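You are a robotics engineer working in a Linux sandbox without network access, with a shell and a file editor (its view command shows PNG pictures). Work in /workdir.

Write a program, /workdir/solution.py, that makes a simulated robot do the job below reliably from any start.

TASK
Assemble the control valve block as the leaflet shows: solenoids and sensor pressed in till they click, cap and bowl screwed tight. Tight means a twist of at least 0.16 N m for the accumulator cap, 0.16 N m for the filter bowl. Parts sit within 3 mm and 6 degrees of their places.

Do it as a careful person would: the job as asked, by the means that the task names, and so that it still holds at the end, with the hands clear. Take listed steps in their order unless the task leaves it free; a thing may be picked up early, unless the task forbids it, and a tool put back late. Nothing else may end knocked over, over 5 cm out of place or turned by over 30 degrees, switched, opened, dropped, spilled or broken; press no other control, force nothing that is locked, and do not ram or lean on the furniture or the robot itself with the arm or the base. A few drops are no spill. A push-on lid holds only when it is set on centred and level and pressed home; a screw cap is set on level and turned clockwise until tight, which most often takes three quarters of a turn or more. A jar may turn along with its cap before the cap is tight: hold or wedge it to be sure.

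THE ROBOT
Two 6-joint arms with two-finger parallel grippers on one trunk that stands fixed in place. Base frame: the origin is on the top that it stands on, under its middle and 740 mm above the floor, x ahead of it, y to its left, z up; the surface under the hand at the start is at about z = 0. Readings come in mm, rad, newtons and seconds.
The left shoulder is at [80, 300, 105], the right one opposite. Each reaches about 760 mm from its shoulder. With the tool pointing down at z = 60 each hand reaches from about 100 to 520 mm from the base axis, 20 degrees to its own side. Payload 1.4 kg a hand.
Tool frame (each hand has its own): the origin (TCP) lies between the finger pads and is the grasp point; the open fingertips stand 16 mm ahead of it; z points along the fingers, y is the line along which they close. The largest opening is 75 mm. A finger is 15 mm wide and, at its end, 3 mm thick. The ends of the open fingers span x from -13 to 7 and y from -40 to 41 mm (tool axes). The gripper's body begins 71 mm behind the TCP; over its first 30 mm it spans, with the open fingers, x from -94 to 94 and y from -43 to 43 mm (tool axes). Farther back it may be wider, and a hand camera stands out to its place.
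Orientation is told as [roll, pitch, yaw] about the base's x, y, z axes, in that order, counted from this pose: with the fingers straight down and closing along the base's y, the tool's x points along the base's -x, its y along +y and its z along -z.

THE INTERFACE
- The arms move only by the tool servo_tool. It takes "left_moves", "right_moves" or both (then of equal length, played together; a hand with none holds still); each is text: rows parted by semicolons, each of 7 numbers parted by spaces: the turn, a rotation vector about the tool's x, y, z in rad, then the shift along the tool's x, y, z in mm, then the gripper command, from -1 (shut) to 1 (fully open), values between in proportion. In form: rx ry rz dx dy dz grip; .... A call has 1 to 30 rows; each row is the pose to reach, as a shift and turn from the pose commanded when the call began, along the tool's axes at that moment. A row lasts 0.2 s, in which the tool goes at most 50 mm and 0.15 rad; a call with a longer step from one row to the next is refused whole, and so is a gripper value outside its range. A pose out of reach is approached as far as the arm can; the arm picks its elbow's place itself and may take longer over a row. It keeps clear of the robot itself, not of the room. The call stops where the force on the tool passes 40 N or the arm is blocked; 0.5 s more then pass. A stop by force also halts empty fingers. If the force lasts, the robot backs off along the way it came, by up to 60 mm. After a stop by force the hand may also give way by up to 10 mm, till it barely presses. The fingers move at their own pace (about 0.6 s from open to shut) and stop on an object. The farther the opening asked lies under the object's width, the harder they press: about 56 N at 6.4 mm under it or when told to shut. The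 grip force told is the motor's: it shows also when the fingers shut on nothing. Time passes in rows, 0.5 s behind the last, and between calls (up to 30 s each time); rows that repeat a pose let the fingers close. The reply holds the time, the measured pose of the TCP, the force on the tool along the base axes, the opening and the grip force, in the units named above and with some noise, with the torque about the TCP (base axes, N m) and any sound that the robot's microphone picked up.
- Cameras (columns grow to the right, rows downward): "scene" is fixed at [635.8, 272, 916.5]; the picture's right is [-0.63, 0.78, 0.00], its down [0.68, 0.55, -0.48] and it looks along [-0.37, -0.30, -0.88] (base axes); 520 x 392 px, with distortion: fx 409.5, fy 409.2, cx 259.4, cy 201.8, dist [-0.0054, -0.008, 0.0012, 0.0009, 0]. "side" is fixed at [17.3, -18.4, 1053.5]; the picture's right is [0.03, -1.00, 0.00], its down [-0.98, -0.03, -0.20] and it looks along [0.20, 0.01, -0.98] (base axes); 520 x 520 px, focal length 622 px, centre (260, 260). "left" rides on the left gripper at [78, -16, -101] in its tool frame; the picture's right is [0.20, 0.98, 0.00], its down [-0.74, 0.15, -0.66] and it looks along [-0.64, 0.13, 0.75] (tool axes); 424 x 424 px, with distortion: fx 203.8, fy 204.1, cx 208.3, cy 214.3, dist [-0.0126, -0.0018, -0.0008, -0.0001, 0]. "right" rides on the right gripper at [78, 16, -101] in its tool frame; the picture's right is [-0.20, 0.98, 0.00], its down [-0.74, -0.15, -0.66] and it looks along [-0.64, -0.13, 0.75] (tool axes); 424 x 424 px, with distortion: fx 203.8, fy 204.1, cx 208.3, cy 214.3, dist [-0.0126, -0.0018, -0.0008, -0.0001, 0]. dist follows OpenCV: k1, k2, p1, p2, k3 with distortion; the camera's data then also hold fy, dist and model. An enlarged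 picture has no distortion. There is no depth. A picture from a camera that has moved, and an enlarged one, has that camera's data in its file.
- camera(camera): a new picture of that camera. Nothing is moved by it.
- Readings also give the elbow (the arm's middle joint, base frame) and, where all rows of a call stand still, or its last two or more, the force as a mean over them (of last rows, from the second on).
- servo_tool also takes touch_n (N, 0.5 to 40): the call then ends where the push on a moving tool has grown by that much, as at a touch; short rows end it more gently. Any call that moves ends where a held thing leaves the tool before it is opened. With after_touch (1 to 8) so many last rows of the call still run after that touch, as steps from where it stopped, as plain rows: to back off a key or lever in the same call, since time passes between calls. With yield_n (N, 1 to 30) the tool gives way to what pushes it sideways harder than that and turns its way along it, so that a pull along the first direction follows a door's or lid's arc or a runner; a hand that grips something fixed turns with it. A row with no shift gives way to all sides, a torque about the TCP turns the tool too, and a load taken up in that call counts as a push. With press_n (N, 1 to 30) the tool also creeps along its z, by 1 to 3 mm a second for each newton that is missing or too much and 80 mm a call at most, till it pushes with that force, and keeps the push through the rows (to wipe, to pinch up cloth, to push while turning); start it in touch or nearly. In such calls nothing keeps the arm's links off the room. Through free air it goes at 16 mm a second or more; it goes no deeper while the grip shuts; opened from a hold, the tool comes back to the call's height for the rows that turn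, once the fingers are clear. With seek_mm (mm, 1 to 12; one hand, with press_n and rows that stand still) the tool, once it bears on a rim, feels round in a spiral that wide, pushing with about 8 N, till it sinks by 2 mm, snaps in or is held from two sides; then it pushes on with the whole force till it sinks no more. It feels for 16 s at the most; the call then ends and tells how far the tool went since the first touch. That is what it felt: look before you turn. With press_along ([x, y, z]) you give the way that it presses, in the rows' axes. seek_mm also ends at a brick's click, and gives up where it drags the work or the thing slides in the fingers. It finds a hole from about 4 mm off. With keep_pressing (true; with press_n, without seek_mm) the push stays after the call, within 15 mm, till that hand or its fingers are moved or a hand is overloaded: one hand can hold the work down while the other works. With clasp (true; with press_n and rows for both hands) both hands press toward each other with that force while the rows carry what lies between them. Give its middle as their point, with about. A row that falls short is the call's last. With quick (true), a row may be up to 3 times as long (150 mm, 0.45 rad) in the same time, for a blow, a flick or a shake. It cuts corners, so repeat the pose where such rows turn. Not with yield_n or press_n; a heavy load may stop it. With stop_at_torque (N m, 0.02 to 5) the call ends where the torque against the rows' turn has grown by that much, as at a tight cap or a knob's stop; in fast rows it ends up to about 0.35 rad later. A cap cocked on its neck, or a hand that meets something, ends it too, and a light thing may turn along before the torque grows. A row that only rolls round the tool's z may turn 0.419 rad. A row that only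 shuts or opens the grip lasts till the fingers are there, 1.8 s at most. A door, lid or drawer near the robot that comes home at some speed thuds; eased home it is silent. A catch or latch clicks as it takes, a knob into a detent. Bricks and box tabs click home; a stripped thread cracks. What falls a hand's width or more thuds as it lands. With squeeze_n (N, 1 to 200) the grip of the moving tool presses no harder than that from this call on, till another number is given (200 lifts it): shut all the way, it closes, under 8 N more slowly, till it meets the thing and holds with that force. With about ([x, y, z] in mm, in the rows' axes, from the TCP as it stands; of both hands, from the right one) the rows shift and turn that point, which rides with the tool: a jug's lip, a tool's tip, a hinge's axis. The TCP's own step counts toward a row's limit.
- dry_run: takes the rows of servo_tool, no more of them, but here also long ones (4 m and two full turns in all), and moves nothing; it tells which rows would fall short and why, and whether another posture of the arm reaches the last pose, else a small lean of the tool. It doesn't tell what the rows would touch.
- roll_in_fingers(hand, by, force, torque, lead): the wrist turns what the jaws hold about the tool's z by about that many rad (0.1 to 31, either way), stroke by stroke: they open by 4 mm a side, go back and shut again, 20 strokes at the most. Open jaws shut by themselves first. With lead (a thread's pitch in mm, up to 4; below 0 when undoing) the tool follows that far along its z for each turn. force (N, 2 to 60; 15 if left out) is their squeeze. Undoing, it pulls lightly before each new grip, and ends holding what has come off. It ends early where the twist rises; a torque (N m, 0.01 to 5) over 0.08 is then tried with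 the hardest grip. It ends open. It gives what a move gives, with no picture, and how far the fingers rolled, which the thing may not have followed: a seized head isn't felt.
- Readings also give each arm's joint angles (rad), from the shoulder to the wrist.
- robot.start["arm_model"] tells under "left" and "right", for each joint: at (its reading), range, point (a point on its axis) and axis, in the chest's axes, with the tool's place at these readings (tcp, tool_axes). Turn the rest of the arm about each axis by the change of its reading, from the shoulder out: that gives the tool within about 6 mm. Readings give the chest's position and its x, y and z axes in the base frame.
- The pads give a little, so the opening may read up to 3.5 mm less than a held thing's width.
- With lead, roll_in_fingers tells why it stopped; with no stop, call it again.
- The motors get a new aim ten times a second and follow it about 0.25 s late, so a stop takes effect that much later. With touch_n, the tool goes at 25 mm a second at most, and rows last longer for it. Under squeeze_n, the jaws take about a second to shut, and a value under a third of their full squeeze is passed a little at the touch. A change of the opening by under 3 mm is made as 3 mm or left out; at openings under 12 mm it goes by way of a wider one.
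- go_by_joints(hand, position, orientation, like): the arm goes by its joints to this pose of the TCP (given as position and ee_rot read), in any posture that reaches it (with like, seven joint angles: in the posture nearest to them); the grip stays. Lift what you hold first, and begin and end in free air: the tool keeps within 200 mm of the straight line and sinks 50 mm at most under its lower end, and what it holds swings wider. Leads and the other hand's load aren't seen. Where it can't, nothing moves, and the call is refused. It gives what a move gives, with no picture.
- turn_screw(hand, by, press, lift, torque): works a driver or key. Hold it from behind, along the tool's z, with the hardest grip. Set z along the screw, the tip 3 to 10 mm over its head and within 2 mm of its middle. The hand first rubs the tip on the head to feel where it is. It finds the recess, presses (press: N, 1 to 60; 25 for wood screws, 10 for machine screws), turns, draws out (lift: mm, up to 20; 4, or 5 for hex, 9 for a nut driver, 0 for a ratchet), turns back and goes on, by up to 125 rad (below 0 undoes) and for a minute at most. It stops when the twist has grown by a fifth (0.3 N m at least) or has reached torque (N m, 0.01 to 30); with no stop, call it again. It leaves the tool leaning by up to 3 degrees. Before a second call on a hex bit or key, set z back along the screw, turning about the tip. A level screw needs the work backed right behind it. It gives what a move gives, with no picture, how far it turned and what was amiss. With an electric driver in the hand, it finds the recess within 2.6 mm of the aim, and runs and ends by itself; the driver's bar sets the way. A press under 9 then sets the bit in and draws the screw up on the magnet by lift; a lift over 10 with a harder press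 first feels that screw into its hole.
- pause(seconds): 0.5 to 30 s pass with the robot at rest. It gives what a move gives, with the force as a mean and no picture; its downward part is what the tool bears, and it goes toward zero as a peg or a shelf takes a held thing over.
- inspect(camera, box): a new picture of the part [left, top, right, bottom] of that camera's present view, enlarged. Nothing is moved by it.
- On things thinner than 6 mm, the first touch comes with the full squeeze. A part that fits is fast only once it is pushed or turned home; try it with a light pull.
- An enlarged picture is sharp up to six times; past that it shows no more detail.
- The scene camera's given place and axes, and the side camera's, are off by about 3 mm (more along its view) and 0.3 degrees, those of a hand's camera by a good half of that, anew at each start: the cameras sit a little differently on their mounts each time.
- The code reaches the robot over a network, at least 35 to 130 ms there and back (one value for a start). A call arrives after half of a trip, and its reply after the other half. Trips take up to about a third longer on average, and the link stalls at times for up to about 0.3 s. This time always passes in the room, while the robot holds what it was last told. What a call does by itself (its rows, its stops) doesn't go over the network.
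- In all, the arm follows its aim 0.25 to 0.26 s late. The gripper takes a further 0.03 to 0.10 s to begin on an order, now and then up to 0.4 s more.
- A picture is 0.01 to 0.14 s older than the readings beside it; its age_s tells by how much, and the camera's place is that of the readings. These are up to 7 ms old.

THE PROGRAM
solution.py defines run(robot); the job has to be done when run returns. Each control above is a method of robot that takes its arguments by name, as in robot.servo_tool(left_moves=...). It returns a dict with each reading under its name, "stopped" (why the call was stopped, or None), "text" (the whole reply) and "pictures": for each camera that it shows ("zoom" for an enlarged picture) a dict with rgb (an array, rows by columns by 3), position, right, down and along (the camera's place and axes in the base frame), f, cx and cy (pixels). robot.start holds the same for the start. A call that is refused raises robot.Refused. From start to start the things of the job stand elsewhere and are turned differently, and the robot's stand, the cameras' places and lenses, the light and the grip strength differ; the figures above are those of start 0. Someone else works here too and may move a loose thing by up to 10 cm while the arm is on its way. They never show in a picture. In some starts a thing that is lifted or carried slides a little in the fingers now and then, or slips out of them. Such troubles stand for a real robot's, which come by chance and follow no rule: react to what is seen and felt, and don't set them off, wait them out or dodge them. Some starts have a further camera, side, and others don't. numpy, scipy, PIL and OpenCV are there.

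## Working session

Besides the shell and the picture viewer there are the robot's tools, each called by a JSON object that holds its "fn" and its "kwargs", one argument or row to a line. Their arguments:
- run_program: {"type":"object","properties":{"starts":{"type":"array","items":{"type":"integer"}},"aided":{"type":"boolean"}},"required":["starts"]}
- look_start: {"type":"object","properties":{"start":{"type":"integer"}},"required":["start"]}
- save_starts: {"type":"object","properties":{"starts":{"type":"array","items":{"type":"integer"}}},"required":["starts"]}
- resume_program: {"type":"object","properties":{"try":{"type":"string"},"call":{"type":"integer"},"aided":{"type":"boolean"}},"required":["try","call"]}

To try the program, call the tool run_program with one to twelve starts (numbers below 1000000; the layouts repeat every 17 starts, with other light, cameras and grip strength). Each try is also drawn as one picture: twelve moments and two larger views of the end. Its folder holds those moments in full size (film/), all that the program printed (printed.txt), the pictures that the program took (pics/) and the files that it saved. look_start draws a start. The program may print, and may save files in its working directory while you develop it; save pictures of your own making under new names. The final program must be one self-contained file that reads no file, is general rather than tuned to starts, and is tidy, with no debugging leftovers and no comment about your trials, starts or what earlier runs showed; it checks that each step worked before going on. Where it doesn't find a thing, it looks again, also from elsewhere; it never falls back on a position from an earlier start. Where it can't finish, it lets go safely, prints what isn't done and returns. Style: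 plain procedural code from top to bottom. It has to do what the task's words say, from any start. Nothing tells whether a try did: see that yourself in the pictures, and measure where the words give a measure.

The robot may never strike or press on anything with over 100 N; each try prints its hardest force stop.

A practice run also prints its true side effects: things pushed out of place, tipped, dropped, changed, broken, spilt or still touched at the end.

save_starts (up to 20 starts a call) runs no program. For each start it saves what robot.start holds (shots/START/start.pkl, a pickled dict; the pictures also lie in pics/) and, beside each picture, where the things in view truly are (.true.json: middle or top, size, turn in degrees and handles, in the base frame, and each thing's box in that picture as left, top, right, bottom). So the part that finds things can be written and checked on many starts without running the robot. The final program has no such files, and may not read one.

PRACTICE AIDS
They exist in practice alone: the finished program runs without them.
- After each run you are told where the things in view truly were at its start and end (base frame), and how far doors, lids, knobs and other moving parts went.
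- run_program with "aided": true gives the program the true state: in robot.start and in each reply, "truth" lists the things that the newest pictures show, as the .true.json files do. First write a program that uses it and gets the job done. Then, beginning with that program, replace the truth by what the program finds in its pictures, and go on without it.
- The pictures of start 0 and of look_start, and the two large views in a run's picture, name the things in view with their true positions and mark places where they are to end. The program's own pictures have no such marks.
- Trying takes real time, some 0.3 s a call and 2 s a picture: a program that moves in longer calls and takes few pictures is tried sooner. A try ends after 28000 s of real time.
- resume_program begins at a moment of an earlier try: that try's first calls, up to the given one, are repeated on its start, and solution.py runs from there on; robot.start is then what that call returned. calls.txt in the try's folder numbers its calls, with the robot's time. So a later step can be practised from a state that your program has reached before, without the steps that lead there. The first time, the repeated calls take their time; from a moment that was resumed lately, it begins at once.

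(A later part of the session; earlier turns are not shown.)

{"fn": "run_program", "kwargs": {
  "starts": [75,76,77,78,79,80,81,82,83,84,85,86]
}}

```text
start 75: the program ran to its end; ended at 1237 s after 887 calls; force stops 0; side effects: none; picture: runs/035_start75/film.png
truly, at the start (base frame, mm): green valve spool middle [435.0, 216.0, 28.0], turned -65.0 degrees; red valve spool middle [260.0, 275.0, 32.0], turned -90.0 degrees; blue valve spool middle [204.0, 29.0, 28.0], turned 45.0 degrees; yellow valve spool middle [260.0, 235.0, 32.0], turned -90.0 degrees; accumulator piston middle [444.0, 270.0, 17.0], turned -45.0 degrees; filter cartridge middle [377.0, 196.0, 23.0], turned -10.0 degrees; shift solenoid middle [415.0, -136.0, 27.0], turned -84.0 degrees; shift solenoid middle [150.0, -225.0, 27.0], turned -65.0 degrees; shift solenoid middle [325.0, -348.0, 27.0], turned 128.0 degrees; shift solenoid middle [489.0, -358.0, 27.0], turned 175.0 degrees; accumulator cap middle [142.0, 52.0, 14.0], turned 13.0 degrees; filter bowl middle [440.0, -37.0, 26.0], turned 22.0 degrees; pressure sensor middle [460.0, -218.0, 22.0], turned -88.0 degrees; leaflet middle [610.0, -89.0, 133.0], turned -90.0 degrees; small seal box middle [635.0, -470.0, 24.0], turned -92.0 degrees; small seal bin middle [653.0, -470.0, 38.0], turned -91.0 degrees
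truly, at the end (base frame, mm): green valve spool middle [278.0, 31.0, 44.0], turned -103.0 degrees; red valve spool middle [278.0, -23.0, 44.0], turned -146.0 degrees; blue valve spool middle [278.0, -77.0, 44.0], turned 47.0 degrees; yellow valve spool middle [278.0, -131.0, 44.0], turned -145.0 degrees; accumulator piston middle [340.0, 25.0, 61.0], turned -146.0 degrees; filter cartridge middle [340.0, -58.0, 79.0], turned -51.0 degrees; shift solenoid middle [278.0, 31.0, 77.0], turned -35.0 degrees; shift solenoid middle [278.0, -23.0, 77.0], turned 51.0 degrees; shift solenoid middle [278.0, -77.0, 77.0], turned -166.0 degrees; shift solenoid middle [278.0, -131.0, 77.0], turned -104.0 degrees; accumulator cap middle [340.0, 25.0, 70.0], turned 24.0 degrees; filter bowl middle [340.0, -58.0, 82.0], turned 3.0 degrees; pressure sensor middle [340.0, -132.0, 66.0], turned -68.0 degrees; small seal box middle [635.0, -470.0, 24.0], turned -92.0 degrees; small plug box middle [635.0, -600.0, 24.0], turned -90.0 degrees; small seal bin middle [653.0, -470.0, 38.0], turned -91.0 degrees
All parts are fitted.

start 76: the program ran to its end; ended at 1213 s after 851 calls; force stops 0; side effects: none; picture: runs/035_start76/film.png
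truly, at the start (base frame, mm): green valve spool middle [405.0, 198.0, 28.0], turned -21.0 degrees; red valve spool middle [260.0, 275.0, 32.0], turned -90.0 degrees; blue valve spool middle [382.0, 235.0, 28.0], turned 150.0 degrees; yellow valve spool middle [260.0, 235.0, 32.0], turned -90.0 degrees; accumulator piston middle [197.0, 77.0, 17.0], turned -82.0 degrees; filter cartridge middle [423.0, 76.0, 23.0], turned 134.0 degrees; shift solenoid middle [159.0, -49.0, 27.0], turned -168.0 degrees; shift solenoid middle [319.0, -322.0, 27.0], turned -95.0 degrees; shift solenoid middle [228.0, -267.0, 27.0], turned -24.0 degrees; shift solenoid middle [308.0, -260.0, 27.0], turned -173.0 degrees; accumulator cap middle [139.0, 137.0, 14.0], turned -140.0 degrees; filter bowl middle [533.0, 325.0, 26.0], turned -63.0 degrees; pressure sensor middle [384.0, -57.0, 22.0], turned -33.0 degrees; small seal bin middle [653.0, -470.0, 38.0], turned -91.0 degrees; leaflet middle [594.0, 0.0, 133.0], turned -82.0 degrees; small plug box middle [635.0, -600.0, 24.0], turned -90.0 degrees
truly, at the end (base frame, mm): green valve spool middle [278.0, 31.0, 44.0], turned -37.0 degrees; red valve spool middle [278.0, -23.0, 44.0], turned -146.0 degrees; blue valve spool middle [278.0, -77.0, 44.0], turned 102.0 degrees; yellow valve spool middle [278.0, -131.0, 44.0], turned -136.0 degrees; accumulator piston middle [340.0, 25.0, 61.0], turned -102.0 degrees; filter cartridge middle [340.0, -58.0, 79.0], turned 114.0 degrees; shift solenoid middle [278.0, 31.0, 77.0], turned -145.0 degrees; shift solenoid middle [278.0, -131.0, 77.0], turned -20.0 degrees; shift solenoid middle [278.0, -77.0, 77.0], turned 61.0 degrees; shift solenoid middle [278.0, -23.0, 77.0], turned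 -105.0 degrees; accumulator cap middle [340.0, 25.0, 70.0], turned -171.0 degrees; filter bowl middle [340.0, -58.0, 82.0], turned -118.0 degrees; pressure sensor middle [340.0, -132.0, 66.0], turned -66.0 degrees; small seal box middle [635.0, -470.0, 24.0], turned -92.0 degrees; small plug box middle [635.0, -600.0, 24.0], turned -90.0 degrees; small seal bin middle [653.0, -470.0, 38.0], turned -91.0 degrees
All parts are fitted.

start 77: the program ran to its end; ended at 1169 s after 851 calls; force stops 0; side effects: none; picture: runs/035_start77/film.png
truly, at the start (base frame, mm): green valve spool middle [140.0, 223.0, 28.0], turned 79.0 degrees; red valve spool middle [260.0, 375.0, 32.0], turned -90.0 degrees; blue valve spool middle [225.0, 84.0, 28.0], turned -107.0 degrees; yellow valve spool middle [260.0, 335.0, 32.0], turned -90.0 degrees; accumulator piston middle [448.0, 189.0, 17.0], turned -99.0 degrees; filter cartridge middle [456.0, 287.0, 23.0], turned -133.0 degrees; shift solenoid middle [160.0, -253.0, 27.0], turned -26.0 degrees; shift solenoid middle [137.0, -40.0, 27.0], turned 101.0 degrees; shift solenoid middle [188.0, 20.0, 27.0], turned 94.0 degrees; shift solenoid middle [334.0, -196.0, 27.0], turned -64.0 degrees; accumulator cap middle [356.0, 262.0, 14.0], turned 24.0 degrees; filter bowl middle [470.0, 97.0, 26.0], turned -157.0 degrees; pressure sensor middle [378.0, -319.0, 22.0], turned -16.0 degrees; small seal box middle [635.0, -370.0, 24.0], turned -92.0 degrees; small seal bin middle [653.0, -370.0, 38.0], turned -91.0 degrees; small plug box middle [635.0, -500.0, 24.0], turned -90.0 degrees
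truly, at the end (base frame, mm): green valve spool middle [278.0, 131.0, 44.0], turned 42.0 degrees; red valve spool middle [278.0, 77.0, 44.0], turned -155.0 degrees; blue valve spool middle [278.0, 23.0, 44.0], turned -157.0 degrees; yellow valve spool middle [278.0, -31.0, 44.0], turned -164.0 degrees; accumulator piston middle [340.0, 125.0, 61.0], turned -114.0 degrees; filter cartridge middle [340.0, 42.0, 79.0], turned -174.0 degrees; shift solenoid middle [278.0, -31.0, 77.0], turned -37.0 degrees; shift solenoid middle [278.0, 77.0, 77.0], turned 116.0 degrees; shift solenoid middle [278.0, 131.0, 77.0], turned 122.0 degrees; shift solenoid middle [278.0, 23.0, 77.0], turned -29.0 degrees; accumulator cap middle [340.0, 125.0, 70.0], turned 0.0 degrees; filter bowl middle [340.0, 42.0, 82.0], turned -148.0 degrees; pressure sensor middle [340.0, -32.0, 66.0], turned 14.0 degrees; small plug box middle [635.0, -500.0, 24.0], turned -90.0 degrees; small seal box middle [635.0, -370.0, 24.0], turned -92.0 degrees; small plug bin middle [653.0, -500.0, 38.0], turned -89.0 degrees
All parts are fitted.

start 78: the program ran to its end; ended at 1255 s after 852 calls; force stops 0; side effects: none; picture: runs/035_start78/film.png
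truly, at the start (base frame, mm): green valve spool middle [232.0, 125.0, 28.0], turned 71.0 degrees; red valve spool middle [260.0, 175.0, 32.0], turned -90.0 degrees; blue valve spool middle [420.0, -9.0, 28.0], turned 155.0 degrees; yellow valve spool middle [260.0, 135.0, 32.0], turned -90.0 degrees; accumulator piston middle [175.0, -98.0, 17.0], turned 144.0 degrees; filter cartridge middle [87.0, 26.0, 23.0], turned -35.0 degrees; shift solenoid middle [161.0, -205.0, 27.0], turned 106.0 degrees; shift solenoid middle [91.0, -455.0, 27.0], turned 106.0 degrees; shift solenoid middle [322.0, -325.0, 27.0], turned -52.0 degrees; shift solenoid middle [376.0, -519.0, 27.0], turned 36.0 degrees; accumulator cap middle [73.0, -95.0, 14.0], turned 4.0 degrees; filter bowl middle [358.0, 110.0, 26.0], turned -156.0 degrees; pressure sensor middle [232.0, -388.0, 22.0], turned -117.0 degrees; leaflet middle [602.0, -66.0, 133.0], turned -78.0 degrees; small seal box middle [635.0, -570.0, 24.0], turned -92.0 degrees; small seal bin middle [653.0, -570.0, 38.0], turned -91.0 degrees
truly, at the end (base frame, mm): green valve spool middle [278.0, -69.0, 44.0], turned 101.0 degrees; red valve spool middle [278.0, -123.0, 44.0], turned -125.0 degrees; blue valve spool middle [278.0, -177.0, 44.0], turned 162.0 degrees; yellow valve spool middle [278.0, -231.0, 44.0], turned -139.0 degrees; accumulator piston middle [340.0, -75.0, 61.0], turned 123.0 degrees; filter cartridge middle [340.0, -158.0, 79.0], turned 33.0 degrees; shift solenoid middle [278.0, -69.0, 77.0], turned 116.0 degrees; shift solenoid middle [278.0, -177.0, 77.0], turned -88.0 degrees; shift solenoid middle [278.0, -123.0, 77.0], turned 9.0 degrees; shift solenoid middle [278.0, -231.0, 77.0], turned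 138.0 degrees; accumulator cap middle [340.0, -75.0, 70.0], turned -9.0 degrees; filter bowl middle [340.0, -158.0, 82.0], turned 177.0 degrees; pressure sensor middle [340.0, -232.0, 66.0], turned -51.0 degrees; small seal box middle [635.0, -570.0, 24.0], turned -92.0 degrees; small seal bin middle [653.0, -570.0, 38.0], turned -91.0 degrees
All parts are fitted.

start 79: the program ran to its end; ended at 1192 s after 840 calls; force stops 0; side effects: none; picture: runs/035_start79/film.png
truly, at the start (base frame, mm): green valve spool middle [195.0, 185.0, 28.0], turned -131.0 degrees; red valve spool middle [260.0, 575.0, 32.0], turned -90.0 degrees; blue valve spool middle [182.0, 335.0, 28.0], turned -13.0 degrees; yellow valve spool middle [260.0, 535.0, 32.0], turned -90.0 degrees; accumulator piston middle [116.0, 417.0, 17.0], turned 49.0 degrees; filter cartridge middle [447.0, 515.0, 23.0], turned -128.0 degrees; shift solenoid middle [285.0, -125.0, 27.0], turned 164.0 degrees; shift solenoid middle [402.0, -43.0, 27.0], turned 59.0 degrees; shift solenoid middle [256.0, -31.0, 27.0], turned -164.0 degrees; shift solenoid middle [281.0, 37.0, 27.0], turned -56.0 degrees; accumulator cap middle [127.0, 185.0, 14.0], turned -120.0 degrees; filter bowl middle [453.0, 382.0, 26.0], turned -97.0 degrees; pressure sensor middle [207.0, 54.0, 22.0], turned -157.0 degrees; leaflet middle [626.0, 251.0, 133.0], turned -87.0 degrees; small plug box middle [635.0, -300.0, 24.0], turned -90.0 degrees; small plug bin middle [653.0, -300.0, 38.0], turned -89.0 degrees
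truly, at the end (base frame, mm): green valve spool middle [278.0, 331.0, 44.0], turned -116.0 degrees; red valve spool middle [278.0, 277.0, 44.0], turned -167.0 degrees; yellow valve spool middle [278.0, 169.0, 44.0], turned -171.0 degrees; accumulator piston middle [340.0, 325.0, 61.0], turned 49.0 degrees; filter cartridge middle [340.0, 242.0, 79.0], turned -168.0 degrees; shift solenoid middle [278.0, 169.0, 77.0], turned 153.0 degrees; shift solenoid middle [278.0, 223.0, 77.0], turned 109.0 degrees; shift solenoid middle [278.0, 277.0, 77.0], turned -170.0 degrees; shift solenoid middle [278.0, 331.0, 77.0], turned 2.0 degrees; accumulator cap middle [340.0, 325.0, 70.0], turned -98.0 degrees; filter bowl middle [340.0, 242.0, 82.0], turned -96.0 degrees; pressure sensor middle [340.0, 168.0, 66.0], turned -123.0 degrees; leaflet middle [626.0, 251.0, 133.0], turned -87.0 degrees; small plug box middle [635.0, -300.0, 24.0], turned -90.0 degrees
All parts are fitted.

start 80: the program ran to its end; ended at 1235 s after 883 calls; force stops 0; side effects: none; picture: runs/035_start80/film.png
truly, at the start (base frame, mm): green valve spool middle [415.0, -155.0, 28.0], turned -47.0 degrees; red valve spool middle [260.0, 175.0, 32.0], turned -90.0 degrees; blue valve spool middle [339.0, 106.0, 28.0], turned -38.0 degrees; yellow valve spool middle [260.0, 135.0, 32.0], turned -90.0 degrees; accumulator piston middle [111.0, 185.0, 17.0], turned 35.0 degrees; filter cartridge middle [459.0, 206.0, 23.0], turned 4.0 degrees; shift solenoid middle [125.0, -168.0, 27.0], turned 163.0 degrees; shift solenoid middle [481.0, -398.0, 27.0], turned -70.0 degrees; shift solenoid middle [169.0, -434.0, 27.0], turned 96.0 degrees; shift solenoid middle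 [453.0, -234.0, 27.0], turned 59.0 degrees; accumulator cap middle [144.0, 69.0, 14.0], turned 139.0 degrees; filter bowl middle [447.0, 125.0, 26.0], turned 25.0 degrees; pressure sensor middle [251.0, -370.0, 22.0], turned 98.0 degrees; leaflet middle [633.0, -130.0, 133.0], turned -82.0 degrees; small seal box middle [635.0, -570.0, 24.0], turned -92.0 degrees; small seal bin middle [653.0, -570.0, 38.0], turned -91.0 degrees
truly, at the end (base frame, mm): green valve spool middle [278.0, -69.0, 44.0], turned -23.0 degrees; red valve spool middle [278.0, -123.0, 44.0], turned -118.0 degrees; blue valve spool middle [278.0, -177.0, 44.0], turned -64.0 degrees; yellow valve spool middle [278.0, -231.0, 44.0], turned -137.0 degrees; accumulator piston middle [340.0, -75.0, 61.0], turned -123.0 degrees; filter cartridge middle [340.0, -158.0, 79.0], turned -43.0 degrees; shift solenoid middle [278.0, -69.0, 77.0], turned -166.0 degrees; shift solenoid middle [278.0, -231.0, 77.0], turned 13.0 degrees; shift solenoid middle [278.0, -177.0, 77.0], turned -120.0 degrees; shift solenoid middle [278.0, -123.0, 77.0], turned 90.0 degrees; accumulator cap middle [340.0, -75.0, 70.0], turned 100.0 degrees; filter bowl middle [340.0, -158.0, 82.0], turned 5.0 degrees; pressure sensor middle [340.0, -232.0, 66.0], turned 167.0 degrees; small seal box middle [635.0, -570.0, 24.0], turned -92.0 degrees; small seal bin middle [653.0, -570.0, 38.0], turned -91.0 degrees
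Trouble: the piston slipped out of the fingers
All parts are fitted.

start 81: the program ran to its end; ended at 1160 s after 835 calls; force stops 0; side effects: none; picture: runs/035_start81/film.png
truly, at the start (base frame, mm): green valve spool middle [404.0, 234.0, 28.0], turned 156.0 degrees; red valve spool middle [260.0, 275.0, 32.0], turned -90.0 degrees; blue valve spool middle [125.0, 207.0, 28.0], turned -13.0 degrees; yellow valve spool middle [260.0, 235.0, 32.0], turned -90.0 degrees; accumulator piston middle [427.0, -110.0, 17.0], turned 8.0 degrees; filter cartridge middle [464.0, -58.0, 23.0], turned 88.0 degrees; shift solenoid middle [113.0, -98.0, 27.0], turned -136.0 degrees; shift solenoid middle [460.0, -352.0, 27.0], turned -33.0 degrees; shift solenoid middle [152.0, 11.0, 27.0], turned -172.0 degrees; shift solenoid middle [164.0, -62.0, 27.0], turned -95.0 degrees; accumulator cap middle [377.0, 285.0, 14.0], turned -66.0 degrees; filter bowl middle [200.0, 203.0, 26.0], turned -12.0 degrees; pressure sensor middle [416.0, -64.0, 22.0], turned -41.0 degrees; small seal box middle [635.0, -470.0, 24.0], turned -92.0 degrees; leaflet middle [623.0, -63.0, 133.0], turned -83.0 degrees; small seal bin middle [653.0, -470.0, 38.0], turned -91.0 degrees
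truly, at the end (base frame, mm): green valve spool middle [278.0, 31.0, 44.0], turned 115.0 degrees; red valve spool middle [278.0, -23.0, 44.0], turned -157.0 degrees; blue valve spool middle [278.0, -77.0, 44.0], turned -119.0 degrees; yellow valve spool middle [278.0, -131.0, 44.0], turned -145.0 degrees; accumulator piston middle [340.0, 25.0, 61.0], turned 11.0 degrees; filter cartridge middle [340.0, -58.0, 79.0], turned 98.0 degrees; shift solenoid middle [278.0, -77.0, 77.0], turned 168.0 degrees; shift solenoid middle [278.0, -131.0, 77.0], turned 47.0 degrees; shift solenoid middle [278.0, 31.0, 77.0], turned -151.0 degrees; shift solenoid middle [278.0, -23.0, 77.0], turned -94.0 degrees; accumulator cap middle [340.0, 25.0, 70.0], turned -74.0 degrees; filter bowl middle [340.0, -58.0, 82.0], turned -12.0 degrees; pressure sensor middle [340.0, -132.0, 66.0], turned -52.0 degrees; small seal box middle [635.0, -470.0, 24.0], turned -92.0 degrees; small plug box middle [635.0, -600.0, 24.0], turned -90.0 degrees; small seal bin middle [653.0, -470.0, 38.0], turned -91.0 degrees
All parts are fitted.

start 82: the program ran to its end; ended at 1146 s after 841 calls; force stops 0; side effects: none; picture: runs/035_start82/film.png
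truly, at the start (base frame, mm): green valve spool middle [420.0, 149.0, 28.0], turned 129.0 degrees; red valve spool middle [260.0, 275.0, 32.0], turned -90.0 degrees; blue valve spool middle [333.0, 316.0, 28.0], turned 156.0 degrees; yellow valve spool middle [260.0, 235.0, 32.0], turned -90.0 degrees; accumulator piston middle [417.0, -133.0, 17.0], turned 2.0 degrees; filter cartridge middle [245.0, 330.0, 23.0], turned 67.0 degrees; shift solenoid middle [260.0, -295.0, 27.0], turned -24.0 degrees; shift solenoid middle [491.0, -84.0, 27.0], turned -91.0 degrees; shift solenoid middle [168.0, -200.0, 27.0], turned -150.0 degrees; shift solenoid middle [413.0, -325.0, 27.0], turned 131.0 degrees; accumulator cap middle [428.0, 74.0, 14.0], turned -9.0 degrees; filter bowl middle [96.0, -77.0, 26.0], turned 57.0 degrees; pressure sensor middle [302.0, -194.0, 22.0], turned -54.0 degrees; small seal box middle [635.0, -470.0, 24.0], turned -92.0 degrees; small seal bin middle [653.0, -470.0, 38.0], turned -91.0 degrees; leaflet middle [637.0, -41.0, 133.0], turned -86.0 degrees
truly, at the end (base frame, mm): green valve spool middle [278.0, 31.0, 44.0], turned 105.0 degrees; red valve spool middle [278.0, -23.0, 44.0], turned -127.0 degrees; blue valve spool middle [278.0, -77.0, 44.0], turned 93.0 degrees; yellow valve spool middle [278.0, -131.0, 44.0], turned -140.0 degrees; accumulator piston middle [340.0, 25.0, 61.0], turned 42.0 degrees; filter cartridge middle [340.0, -58.0, 79.0], turned 76.0 degrees; shift solenoid middle [278.0, -77.0, 77.0], turned 54.0 degrees; shift solenoid middle [278.0, 31.0, 77.0], turned -70.0 degrees; shift solenoid middle [278.0, -23.0, 77.0], turned -137.0 degrees; shift solenoid middle [278.0, -131.0, 77.0], turned -85.0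 degrees; accumulator cap middle [340.0, 25.0, 70.0], turned -22.0 degrees; filter bowl middle [340.0, -58.0, 82.0], turned 18.0 degrees; pressure sensor middle [340.0, -132.0, 66.0], turned -107.0 degrees; small seal box middle [635.0, -470.0, 24.0], turned -92.0 degrees; small plug box middle [635.0, -600.0, 24.0], turned -90.0 degrees; small seal bin middle [653.0, -470.0, 38.0], turned -91.0 degrees
All parts are fitted.

start 83: the program ran to its end; ended at 1216 s after 874 calls; force stops 0; side effects: none; picture: runs/035_start83/film.png
truly, at the start (base frame, mm): green valve spool middle [135.0, 437.0, 28.0], turned -20.0 degrees; red valve spool middle [260.0, 375.0, 32.0], turned -90.0 degrees; blue valve spool middle [328.0, -152.0, 28.0], turned -7.0 degrees; yellow valve spool middle [260.0, 335.0, 32.0], turned -90.0 degrees; accumulator piston middle [353.0, 249.0, 17.0], turned 99.0 degrees; filter cartridge middle [458.0, 50.0, 23.0], turned 0.0 degrees; shift solenoid middle [201.0, 88.0, 27.0], turned -53.0 degrees; shift solenoid middle [310.0, -102.0, 27.0], turned -165.0 degrees; shift solenoid middle [112.0, -143.0, 27.0], turned 110.0 degrees; shift solenoid middle [462.0, -219.0, 27.0], turned -39.0 degrees; accumulator cap middle [433.0, 355.0, 14.0], turned 0.0 degrees; filter bowl middle [453.0, 144.0, 26.0], turned 33.0 degrees; pressure sensor middle [233.0, 2.0, 22.0], turned -46.0 degrees; small seal box middle [635.0, -370.0, 24.0], turned -92.0 degrees; small seal bin middle [653.0, -370.0, 38.0], turned -91.0 degrees; small plug box middle [635.0, -500.0, 24.0], turned -90.0 degrees
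truly, at the end (base frame, mm): red valve spool middle [278.0, 77.0, 44.0], turned -142.0 degrees; blue valve spool middle [278.0, 23.0, 44.0], turned 11.0 degrees; yellow valve spool middle [278.0, -31.0, 44.0], turned -152.0 degrees; accumulator piston middle [340.0, 125.0, 61.0], turned 77.0 degrees; filter cartridge middle [340.0, 42.0, 79.0], turned -28.0 degrees; shift solenoid middle [278.0, 131.0, 77.0], turned -78.0 degrees; shift solenoid middle [278.0, 77.0, 77.0], turned 165.0 degrees; shift solenoid middle [278.0, 23.0, 77.0], turned 140.0 degrees; shift solenoid middle [278.0, -31.0, 77.0], turned 16.0 degrees; accumulator cap middle [340.0, 125.0, 70.0], turned -53.0 degrees; filter bowl middle [340.0, 42.0, 82.0], turned 22.0 degrees; pressure sensor middle [340.0, -32.0, 66.0], turned -18.0 degrees; small plug box middle [635.0, -500.0, 24.0], turned -90.0 degrees; small seal box middle [635.0, -370.0, 24.0], turned -92.0 degrees; small plug bin middle [653.0, -500.0, 38.0], turned -89.0 degrees
All parts are fitted.

start 84: the program ran to its end; ended at 1162 s after 819 calls; force stops 0; side effects: none; picture: runs/035_start84/film.png
truly, at the start (base frame, mm): green valve spool middle [105.0, 457.0, 28.0], turned -83.0 degrees; red valve spool middle [260.0, 475.0, 32.0], turned -90.0 degrees; blue valve spool middle [383.0, 457.0, 28.0], turned 74.0 degrees; yellow valve spool middle [260.0, 435.0, 32.0], turned -90.0 degrees; accumulator piston middle [468.0, 279.0, 17.0], turned -28.0 degrees; filter cartridge middle [150.0, 182.0, 23.0], turned -60.0 degrees; shift solenoid middle [307.0, -185.0, 27.0], turned -173.0 degrees; shift solenoid middle [107.0, 11.0, 27.0], turned 160.0 degrees; shift solenoid middle [340.0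, -29.0, 27.0], turned -109.0 degrees; shift solenoid middle [139.0, -131.0, 27.0], turned -3.0 degrees; accumulator cap middle [373.0, 360.0, 14.0], turned -139.0 degrees; filter bowl middle [167.0, 509.0, 26.0], turned -170.0 degrees; pressure sensor middle [198.0, 14.0, 22.0], turned -146.0 degrees; small seal box middle [635.0, -270.0, 24.0], turned -92.0 degrees; small plug box middle [635.0, -400.0, 24.0], turned -90.0 degrees; small seal bin middle [653.0, -270.0, 38.0], turned -91.0 degrees
truly, at the end (base frame, mm): green valve spool middle [278.0, 231.0, 44.0], turned 150.0 degrees; red valve spool middle [278.0, 177.0, 44.0], turned -170.0 degrees; blue valve spool middle [278.0, 123.0, 44.0], turned 1.0 degrees; yellow valve spool middle [278.0, 69.0, 44.0], turned -171.0 degrees; filter cartridge middle [340.0, 142.0, 79.0], turned -81.0 degrees; shift solenoid middle [278.0, 69.0, 77.0], turned -128.0 degrees; shift solenoid middle [278.0, 177.0, 77.0], turned -174.0 degrees; shift solenoid middle [278.0, 231.0, 77.0], turned -85.0 degrees; shift solenoid middle [278.0, 123.0, 77.0], turned 14.0 degrees; accumulator cap middle [340.0, 225.0, 70.0], turned -165.0 degrees; filter bowl middle [340.0, 142.0, 82.0], turned 97.0 degrees; pressure sensor middle [340.0, 68.0, 66.0], turned -121.0 degrees; small plug box middle [635.0, -400.0, 24.0], turned -90.0 degrees; small plug bin middle [653.0, -400.0, 38.0], turned -89.0 degrees
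All parts are fitted.

start 85: the program ran to its end; ended at 1213 s after 845 calls; force stops 0; side effects: none; picture: runs/035_start85/film.png
truly, at the start (base frame, mm): green valve spool middle [445.0, -72.0, 28.0], turned -124.0 degrees; red valve spool middle [260.0, 275.0, 32.0], turned -90.0 degrees; blue valve spool middle [406.0, 82.0, 28.0], turned 60.0 degrees; yellow valve spool middle [260.0, 235.0, 32.0], turned -90.0 degrees; accumulator piston middle [483.0, 157.0, 17.0], turned 163.0 degrees; filter cartridge middle [176.0, 47.0, 23.0], turned -176.0 degrees; shift solenoid middle [175.0, -48.0, 27.0], turned 51.0 degrees; shift solenoid middle [431.0, -131.0, 27.0], turned -118.0 degrees; shift solenoid middle [339.0, -286.0, 27.0], turned -105.0 degrees; shift solenoid middle [433.0, -258.0, 27.0], turned 65.0 degrees; accumulator cap middle [478.0, 267.0, 14.0], turned -172.0 degrees; filter bowl middle [369.0, 154.0, 26.0], turned -75.0 degrees; pressure sensor middle [108.0, -24.0, 22.0], turned -28.0 degrees; leaflet middle [595.0, -125.0, 133.0], turned -87.0 degrees; small seal box middle [635.0, -470.0, 24.0], turned -92.0 degrees; small seal bin middle [653.0, -470.0, 38.0], turned -91.0 degrees
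truly, at the end (base frame, mm): green valve spool middle [278.0, 31.0, 44.0], turned -107.0 degrees; red valve spool middle [278.0, -23.0, 44.0], turned -145.0 degrees; blue valve spool middle [278.0, -77.0, 44.0], turned 58.0 degrees; yellow valve spool middle [278.0, -131.0, 44.0], turned -137.0 degrees; accumulator piston middle [340.0, 25.0, 61.0], turned 138.0 degrees; filter cartridge middle [340.0, -58.0, 79.0], turned 152.0 degrees; shift solenoid middle [278.0, 31.0, 77.0], turned 72.0 degrees; shift solenoid middle [278.0, -23.0, 77.0], turned -101.0 degrees; shift solenoid middle [278.0, -77.0, 77.0], turned -54.0 degrees; shift solenoid middle [278.0, -131.0, 77.0], turned 122.0 degrees; accumulator cap middle [340.0, 25.0, 70.0], turned 147.0 degrees; filter bowl middle [340.0, -58.0, 82.0], turned -102.0 degrees; pressure sensor middle [340.0, -132.0, 66.0], turned -76.0 degrees; small seal box middle [635.0, -470.0, 24.0], turned -92.0 degrees; small plug box middle [635.0, -600.0, 24.0], turned -90.0 degrees; small seal bin middle [653.0, -470.0, 38.0], turned -91.0 degrees
All parts are fitted.

start 86: the program ran to its end; ended at 279 s after 187 calls; force stops 0; side effects: none; picture: runs/035_start86/film.png
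truly, at the start (base frame, mm): green valve spool middle [392.0, 228.0, 28.0], turned 86.0 degrees; red valve spool middle [260.0, 275.0, 32.0], turned -90.0 degrees; blue valve spool middle [181.0, -50.0, 28.0], turned 37.0 degrees; yellow valve spool middle [260.0, 235.0, 32.0], turned -90.0 degrees; accumulator piston middle [440.0, -107.0, 17.0], turned -96.0 degrees; filter cartridge middle [477.0, 26.0, 23.0], turned 7.0 degrees; shift solenoid middle [131.0, -43.0, 27.0], turned 178.0 degrees; shift solenoid middle [186.0, 6.0, 27.0], turned -8.0 degrees; shift solenoid middle [300.0, -247.0, 27.0], turned 148.0 degrees; shift solenoid middle [431.0, -25.0, 27.0], turned 94.0 degrees; accumulator cap middle [154.0, 283.0, 14.0], turned 144.0 degrees; filter bowl middle [126.0, 19.0, 26.0], turned 81.0 degrees; pressure sensor middle [167.0, -238.0, 22.0], turned 153.0 degrees; small seal bin middle [653.0, -470.0, 38.0], turned -91.0 degrees; leaflet middle [639.0, 20.0, 133.0], turned -99.0 degrees; small plug box middle [635.0, -600.0, 24.0], turned -90.0 degrees
truly, at the end (base frame, mm): green valve spool middle [392.0, 228.0, 28.0], turned 86.0 degrees; red valve spool middle [260.0, 275.0, 32.0], turned -90.0 degrees; blue valve spool middle [181.0, -50.0, 28.0], turned 37.0 degrees; yellow valve spool middle [260.0, 235.0, 32.0], turned -90.0 degrees; accumulator piston middle [340.0, 25.0, 61.0], turned -71.0 degrees; filter cartridge middle [477.0, 26.0, 23.0], turned 7.0 degrees; shift solenoid middle [131.0, -43.0, 27.0], turned 178.0 degrees; shift solenoid middle [186.0, 6.0, 27.0], turned -8.0 degrees; shift solenoid middle [300.0, -247.0, 27.0], turned 148.0 degrees; shift solenoid middle [431.0, -25.0, 27.0], turned 94.0 degrees; accumulator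 cap middle [120.0, 270.0, 20.0], turned 27.0 degrees; filter bowl middle [126.0, 19.0, 26.0], turned 81.0 degrees; pressure sensor middle [167.0, -238.0, 22.0], turned 153.0 degrees; small seal box middle [635.0, -470.0, 24.0], turned -92.0 degrees; small plug box middle [635.0, -600.0, 24.0], turned -90.0 degrees; small seal bin middle [653.0, -470.0, 38.0], turned -91.0 degrees
Trouble: the cap slipped out of the fingers
Trouble: the cap cannot be reached
Trouble: the cap cannot be reached
Trouble: the cap cannot be reached
Trouble: the cap cannot be reached
Trouble: the cap cannot be reached
Trouble: the cap cannot be reached
Trouble: the cap cannot be reached
Not done: cap, cartridge, bowl, sensor, green, red, blue, yellow, solenoid, solenoid, solenoid, solenoid
```

```bash
cd /workdir; grep -v "settle\|lower\|push \|turn \|like " runs/035_start86/notes.txt | cut -c1-220 | sed -n '22,60p'; grep -c dry runs/035_start86/notes.txt; ls runs/035_start86 runs/035_start86/pics | tr '\n' ' '; for r in runs/035*; do echo $r; grep "TROUBLE\|!! [^N]\|STALL\|search\|FEEL" $r/notes.txt | cut -c1-160| head; done
```

```text
66 width 22.5
68 hold change [ 0.09  0.15 -0.41] [-0.05 -0.05  0.02] share 0.98 166 w 22.5
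71 hold change [ 0.2  -0.18 -0.31] [-0.03 -0.02  0.01] share 0.99 171 w 22.5
71 regard [-0.06  0.33  0.    0.01  0.02 -0.02]
75 hold change [-0.05  0.26  0.15] [ 0.09  0.1  -0.04] share 0.99 164 w 22.5
75 regard [ 0.12  0.01  0.09 -0.    0.01 -0.09]
81 level -4.9 
86 seat piston [ 0.06 -0.07  0.08] [-0.03 -0.03] share 0.94 142
88 shift cap merit 0.44 [1.5 1.5 0. ]
89 measure cap moved [-1.13 -2.02  1.84] at [148.37 279.04  15.84] [ 0. -0.  1.] share 0.97 184
92 ===== cap left [-0.18 -0.32  2.55  1.09  1.48  0.48] []
94 shift cap merit 0.59 [0. 0. 0.]
95 measure cap moved [-0.43 -0.6  -0.19] at [147.95 278.44  15.66] [-0. -0.  1.] share 0.95 196
98 shift cap merit 0.44 [1.5 0.  0. ]
99 measure cap moved [-0.45  0.2  -0.59] at [149.   278.64  15.06] [-0.   -0.01  1.  ] share 0.95 195
102 width 38.1
104 hold change [ 0.1  -1.65  0.11] [-0.07  0.1  -0.01] share 0.95 123 w 38.1
105    !! stopped in row 6 (left hand): the held thing left the tool; the commanded pose is now the measured one True [] 0.0 [-1.8  0.3 -1. ]
105 TROUBLE the cap slipped out of the fingers 
115 search cap [275.03 207.13 103.8 ] 135 4
115    candidate cap merit 0.09 [253.   165.42  14.  ] [0. 0. 1.]
117 shift cap merit 0.05 [-0.  0.  0.]
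118 measure cap moved [-3.83  2.6  -0.42] at [249.17 168.01  13.58] [ 0. -0.  1.] share 0.16 33
118    other [244.96 170.4   18.93] [-0.    0.01  1.  ] share 0.18 36
118    candidate cap merit 0.08 [253.   204.42  14.  ] [0. 0. 1.]
120 shift cap merit 0.05 [-0.  0.  0.]
121 measure cap moved [-3.36  3.18 -0.16] at [249.64 207.6   13.84] [-0.  0.  1.] share 0.11 17
121    other [251.39 207.39  11.66] [0.19 0.05 0.98] share 0.13 19
121    candidate cap merit 0.08 [313.    75.42  31.5 ] [ 0.2  -0.98  0.  ]
123 shift cap merit 0.09 [-4.5  0.   0. ]
124 measure cap moved [-0.08 -0.55 -0.09] at [308.42  74.87  31.41] [ 0.28 -0.96 -0.01] share 0.38 54
124    other [308.76  74.83  29.72] [-0.2   0.98 -0.01] share 0.39 62
124    candidate cap merit 0.08 [292.    75.42  31.5 ] [ 0.2  -0.98  0.  ]
126 shift cap merit 0.09 [-12.   0.   0.]
127 measure cap moved [-0.03  1.82 -1.31] at [279.97  77.23  30.19] [ 0.09 -1.    0.  ] share 0.35 58
127    other [280.17  75.18  30.33] [-0.18  0.98  0.02] share 0.33 52
148 search cap [275.03 207.13 103.8 ] 240 10
148    candidate cap merit 0.21 [115.   267.21  14.  ] [0. 0. 1.]
150 shift cap merit 0.21 [-7.5 12.   0. ]
0
runs/035_start86: calls.txt film film.png log.pkl notes.txt pics printed.txt solution.py state_0.pkl state_105.pkl state_107.pkl state_154.pkl state_156.pkl state_159.pkl state_161.pkl state_164.pkl state_166.pkl state_169.pkl state_171.pkl state_174.pkl state_176.pkl state_179.pkl state_181.pkl state_184.pkl state_186.pkl state_52.pkl state_86.pkl  runs/035_start86/pics: 000_left.json 000_left.png 000_right.json 000_right.png 000_scene.json 000_scene.png 000_side.json 000_side.png 002_left.json 002_left.png 004_right.json 004_right.png 008_left.json 008_left.png 011_left.json 011_left.png 013_left.json 013_left.png 016_left.json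 016_left.png 018_left.json 018_left.png 020_left.json 020_left.png 023_left.json 023_left.png 025_left.json 025_left.png 028_left.json 028_left.png 030_left.json 030_left.png 032_left.json 032_left.png 036_right.json 036_right.png 038_right.json 038_right.png 041_right.json 041_right.png 043_right.json 043_right.png 045_right.json 045_right.png 048_right.json 048_right.png 050_right.json 050_right.png 052_right.json 052_right.png 054_right.json 054_right.png 057_right.json 057_right.png 060_right.json 060_right.png 062_right.json 062_right.png 065_right.json 065_right.png 066_zoom.json 066_zoom.png 070_right.json 070_right.png 071_zoom.json 071_zoom.png 075_right.json 075_right.png 076_zoom.json 076_zoom.png 081_zoom.json 081_zoom.png 083_right.json 083_right.png 084_zoom.json 084_zoom.png 088_right.json 088_right.png 089_zoom.json 089_zoom.png 101_right.json 101_right.png 102_zoom.json 102_zoom.png 104_right.json 104_right.png 105_zoom.json 105_zoom.png 111_left.json 111_left.png 112_zoom.json 112_zoom.png 116_left.json 116_left.png 117_zoom.json 117_zoom.png 123_zoom.json 123_zoom.png 129_left.json 129_left.png 131_left.json 131_left.png 133_left.json 133_left.png 135_left.json 135_left.png 138_left.json 138_left.png 139_zoom.json 139_zoom.png 141_left.json 141_left.png 142_zoom.json 142_zoom.png 144_left.json 144_left.png 145_zoom.json 145_zoom.png 147_left.json 147_left.png 148_zoom.json 148_zoom.png 151_left.json 151_left.png 153_left.json 153_left.png 155_left.json 155_left.png 157_left.json 157_left.png 159_left.json 159_left.png 162_left.json 162_left.png 164_left.json 164_left.png 166_left.json 166_left.png 170_right.json 170_right.png 172_right.json 172_right.png 175_right.json 175_right.png 176_zoom.json 176_zoom.png 178_right.json 178_right.png 179_zoom.json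 179_zoom.png 183_right.json 183_right.png 184_zoom.json 184_zoom.png 188_right.json 188_right.png 189_zoom.json 189_zoom.png 194_right.json 194_right.png 195_zoom.json 195_zoom.png 199_right.json 199_right.png 200_zoom.json 200_zoom.png 204_right.json 204_right.png 205_zoom.json 205_zoom.png 209_right.json 209_right.png 210_zoom.json 210_zoom.png runs/035_start75
757 level -1.4 FEEL
runs/035_start76
runs/035_start77
runs/035_start78
runs/035_start79
runs/035_start80
89    !! stopped in row 8 (left hand): the held thing left the tool; the commanded pose is now the measured one True [] 0.0 [-0.2  1.1 -1.3]
89 TROUBLE the piston slipped out of the fingers 
99 search piston [132.98  56.15 105.71] 135 4
runs/035_start81
runs/035_start82
runs/035_start83
runs/035_start84
runs/035_start85
runs/035_start86
105    !! stopped in row 6 (left hand): the held thing left the tool; the commanded pose is now the measured one True [] 0.0 [-1.8  0.3 -1. ]
105 TROUBLE the cap slipped out of the fingers 
115 search cap [275.03 207.13 103.8 ] 135 4
148 search cap [275.03 207.13 103.8 ] 240 10
154 TROUBLE the cap cannot be reached 
159 TROUBLE the cap cannot be reached 
164 TROUBLE the cap cannot be reached 
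169 TROUBLE the cap cannot be reached 
174 TROUBLE the cap cannot be reached 
179 TROUBLE the cap cannot be reached 
```

View /workdir/runs/035_start86/film.png

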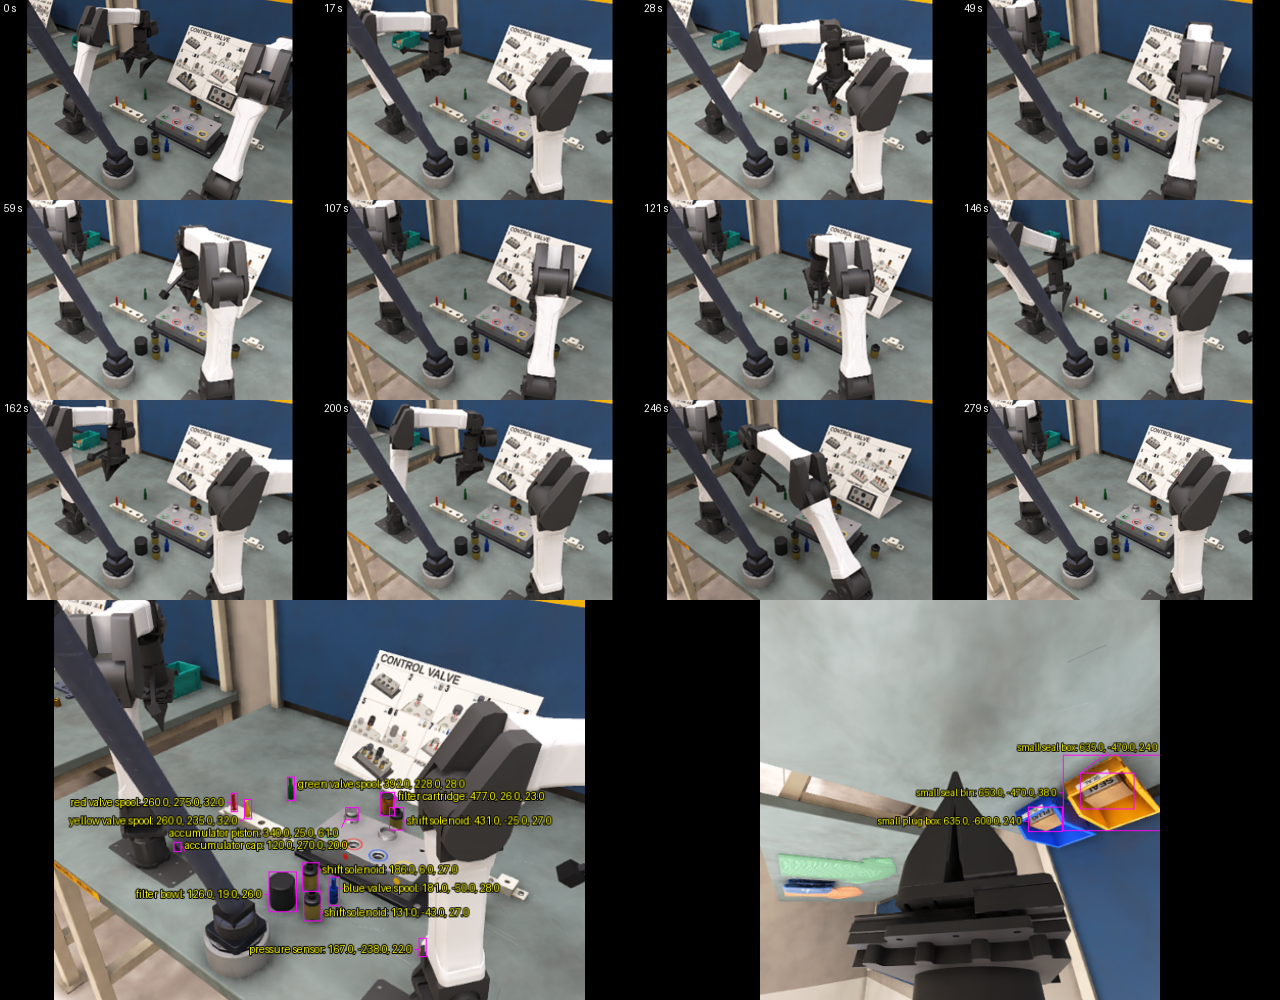

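```bash
cd /workdir; sed -n '/^148/,$p' runs/035_start86/notes.txt | cut -c1-200 | head -40; cat dev/pv.py; sed -n '98,112p' runs/035_start86/calls.txt; cd dev; python3 pv.py 035_start86 a 3 98 104 150 151 157 158
```

```text
148 search cap [275.03 207.13 103.8 ] 240 10
148    candidate cap merit 0.21 [115.   267.21  14.  ] [0. 0. 1.]
150 shift cap merit 0.21 [-7.5 12.   0. ]
151 measure cap moved [-0.07 -0.23 -1.16] at [107.43 278.98  12.84] [0. 0. 1.] share 0.43 83
151    other [106.64 281.93   9.92] [-0.05 -0.13  0.99] share 0.47 92
151    candidate cap merit 0.16 [115.   267.21  19.5 ] [-0.56  0.83  0.  ]
153 shift cap merit 0.21 [0.  1.5 0. ]
154 measure cap moved [-1.29 -3.53  2.66] at [113.71 265.18  22.16] [-0.45  0.89  0.  ] share 0.98 145
154    like cap 0.19 0.17
154 TROUBLE the cap cannot be reached 
158 shift cap merit 0.18 [ 0. -3.  0.]
159 measure cap moved [-0.63  2.73 -0.6 ] at [113.08 264.91  21.56] [-0.45  0.89  0.  ] share 0.98 145
159    like cap 0.19 0.14
159 TROUBLE the cap cannot be reached 
163 shift cap merit 0.17 [1.5 0.  0. ]
164 measure cap moved [-0.18 -0.04  0.26] at [114.4  264.88  21.82] [-0.45  0.89  0.  ] share 0.96 142
164    like cap 0.18 0.15
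164 TROUBLE the cap cannot be reached 
168 shift cap merit 0.20 [ 1.5 -3.   0. ]
169 measure cap moved [-0.59  2.98 -0.17] at [115.31 264.85  21.65] [-0.45  0.89  0.  ] share 0.97 144
169    like cap 0.19 0.16
169 TROUBLE the cap cannot be reached 
173 shift cap merit 0.17 [ 1.5 -1.5  0. ]
174 measure cap moved [-1.27  1.58  0.08] at [115.54 264.93  21.73] [-0.45  0.89  0.  ] share 0.97 144
174    like cap 0.17 0.17
174 TROUBLE the cap cannot be reached 
178 shift cap merit 0.18 [ 0.  -4.5  0. ]
179 measure cap moved [-0.22  4.34  0.16] at [115.32 264.77  21.89] [-0.45  0.89  0.  ] share 0.97 143
179    like cap 0.18 0.14
179 TROUBLE the cap cannot be reached 
183 shift cap merit 0.18 [ 0.  -1.5  0. ]
184 measure cap moved [ 0.36  1.32 -0.26] at [115.68 264.58  21.63] [-0.45  0.89  0.  ] share 0.97 143
184    like cap 0.18 0.15
184 TROUBLE the cap cannot be reached 
"""pv.py run out cols n1 n2 ... : sheet of the pictures taken at those calls (a-b = all in range)"""
from replay import *
run='/workdir/runs/'+sys.argv[1]; want=set()
for a in sys.argv[4:]:
    lo,_,hi=a.partition('-'); want|=set(range(int(lo),int(hi or lo)+1))
log=pickle.load(open(run+'/log.pkl','rb'))
fs=[f for f in sorted(glob.glob(run+'/pics/*.png'), key=lambda f:(int(os.path.basename(f).split('_')[0]),f)) if not os.path.basename(f).startswith('000')]
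k=0; ims=[]
for n,name,kw,r,dt in log:
    if name in('camera','inspect'):
        if n in want:
            im=cv2.resize(np.array(Image.open(fs[k]).convert('RGB')),(424,424),interpolation=cv2.INTER_AREA); cv2.putText(im,str(n),(4,18),0,.6,(255,255,0),2); ims.append(im)
        k+=1
sheet(ims,int(sys.argv[3]),'/tmp/'+sys.argv[2]+'.png',min(1,1400/424/int(sys.argv[3])))
98 146.9 s camera
99 147.0 s inspect
100 150.2 s servo_tool
101 153.3 s servo_tool
102 155.2 s servo_tool
103 156.6 s servo_tool
104 156.6 s inspect
105 158.3 s servo_tool
106 159.1 s servo_tool
107 160.1 s servo_tool
108 162.1 s servo_tool
109 162.2 s camera
110 163.5 s servo_tool
111 163.6 s camera
112 164.8 s servo_tool
```

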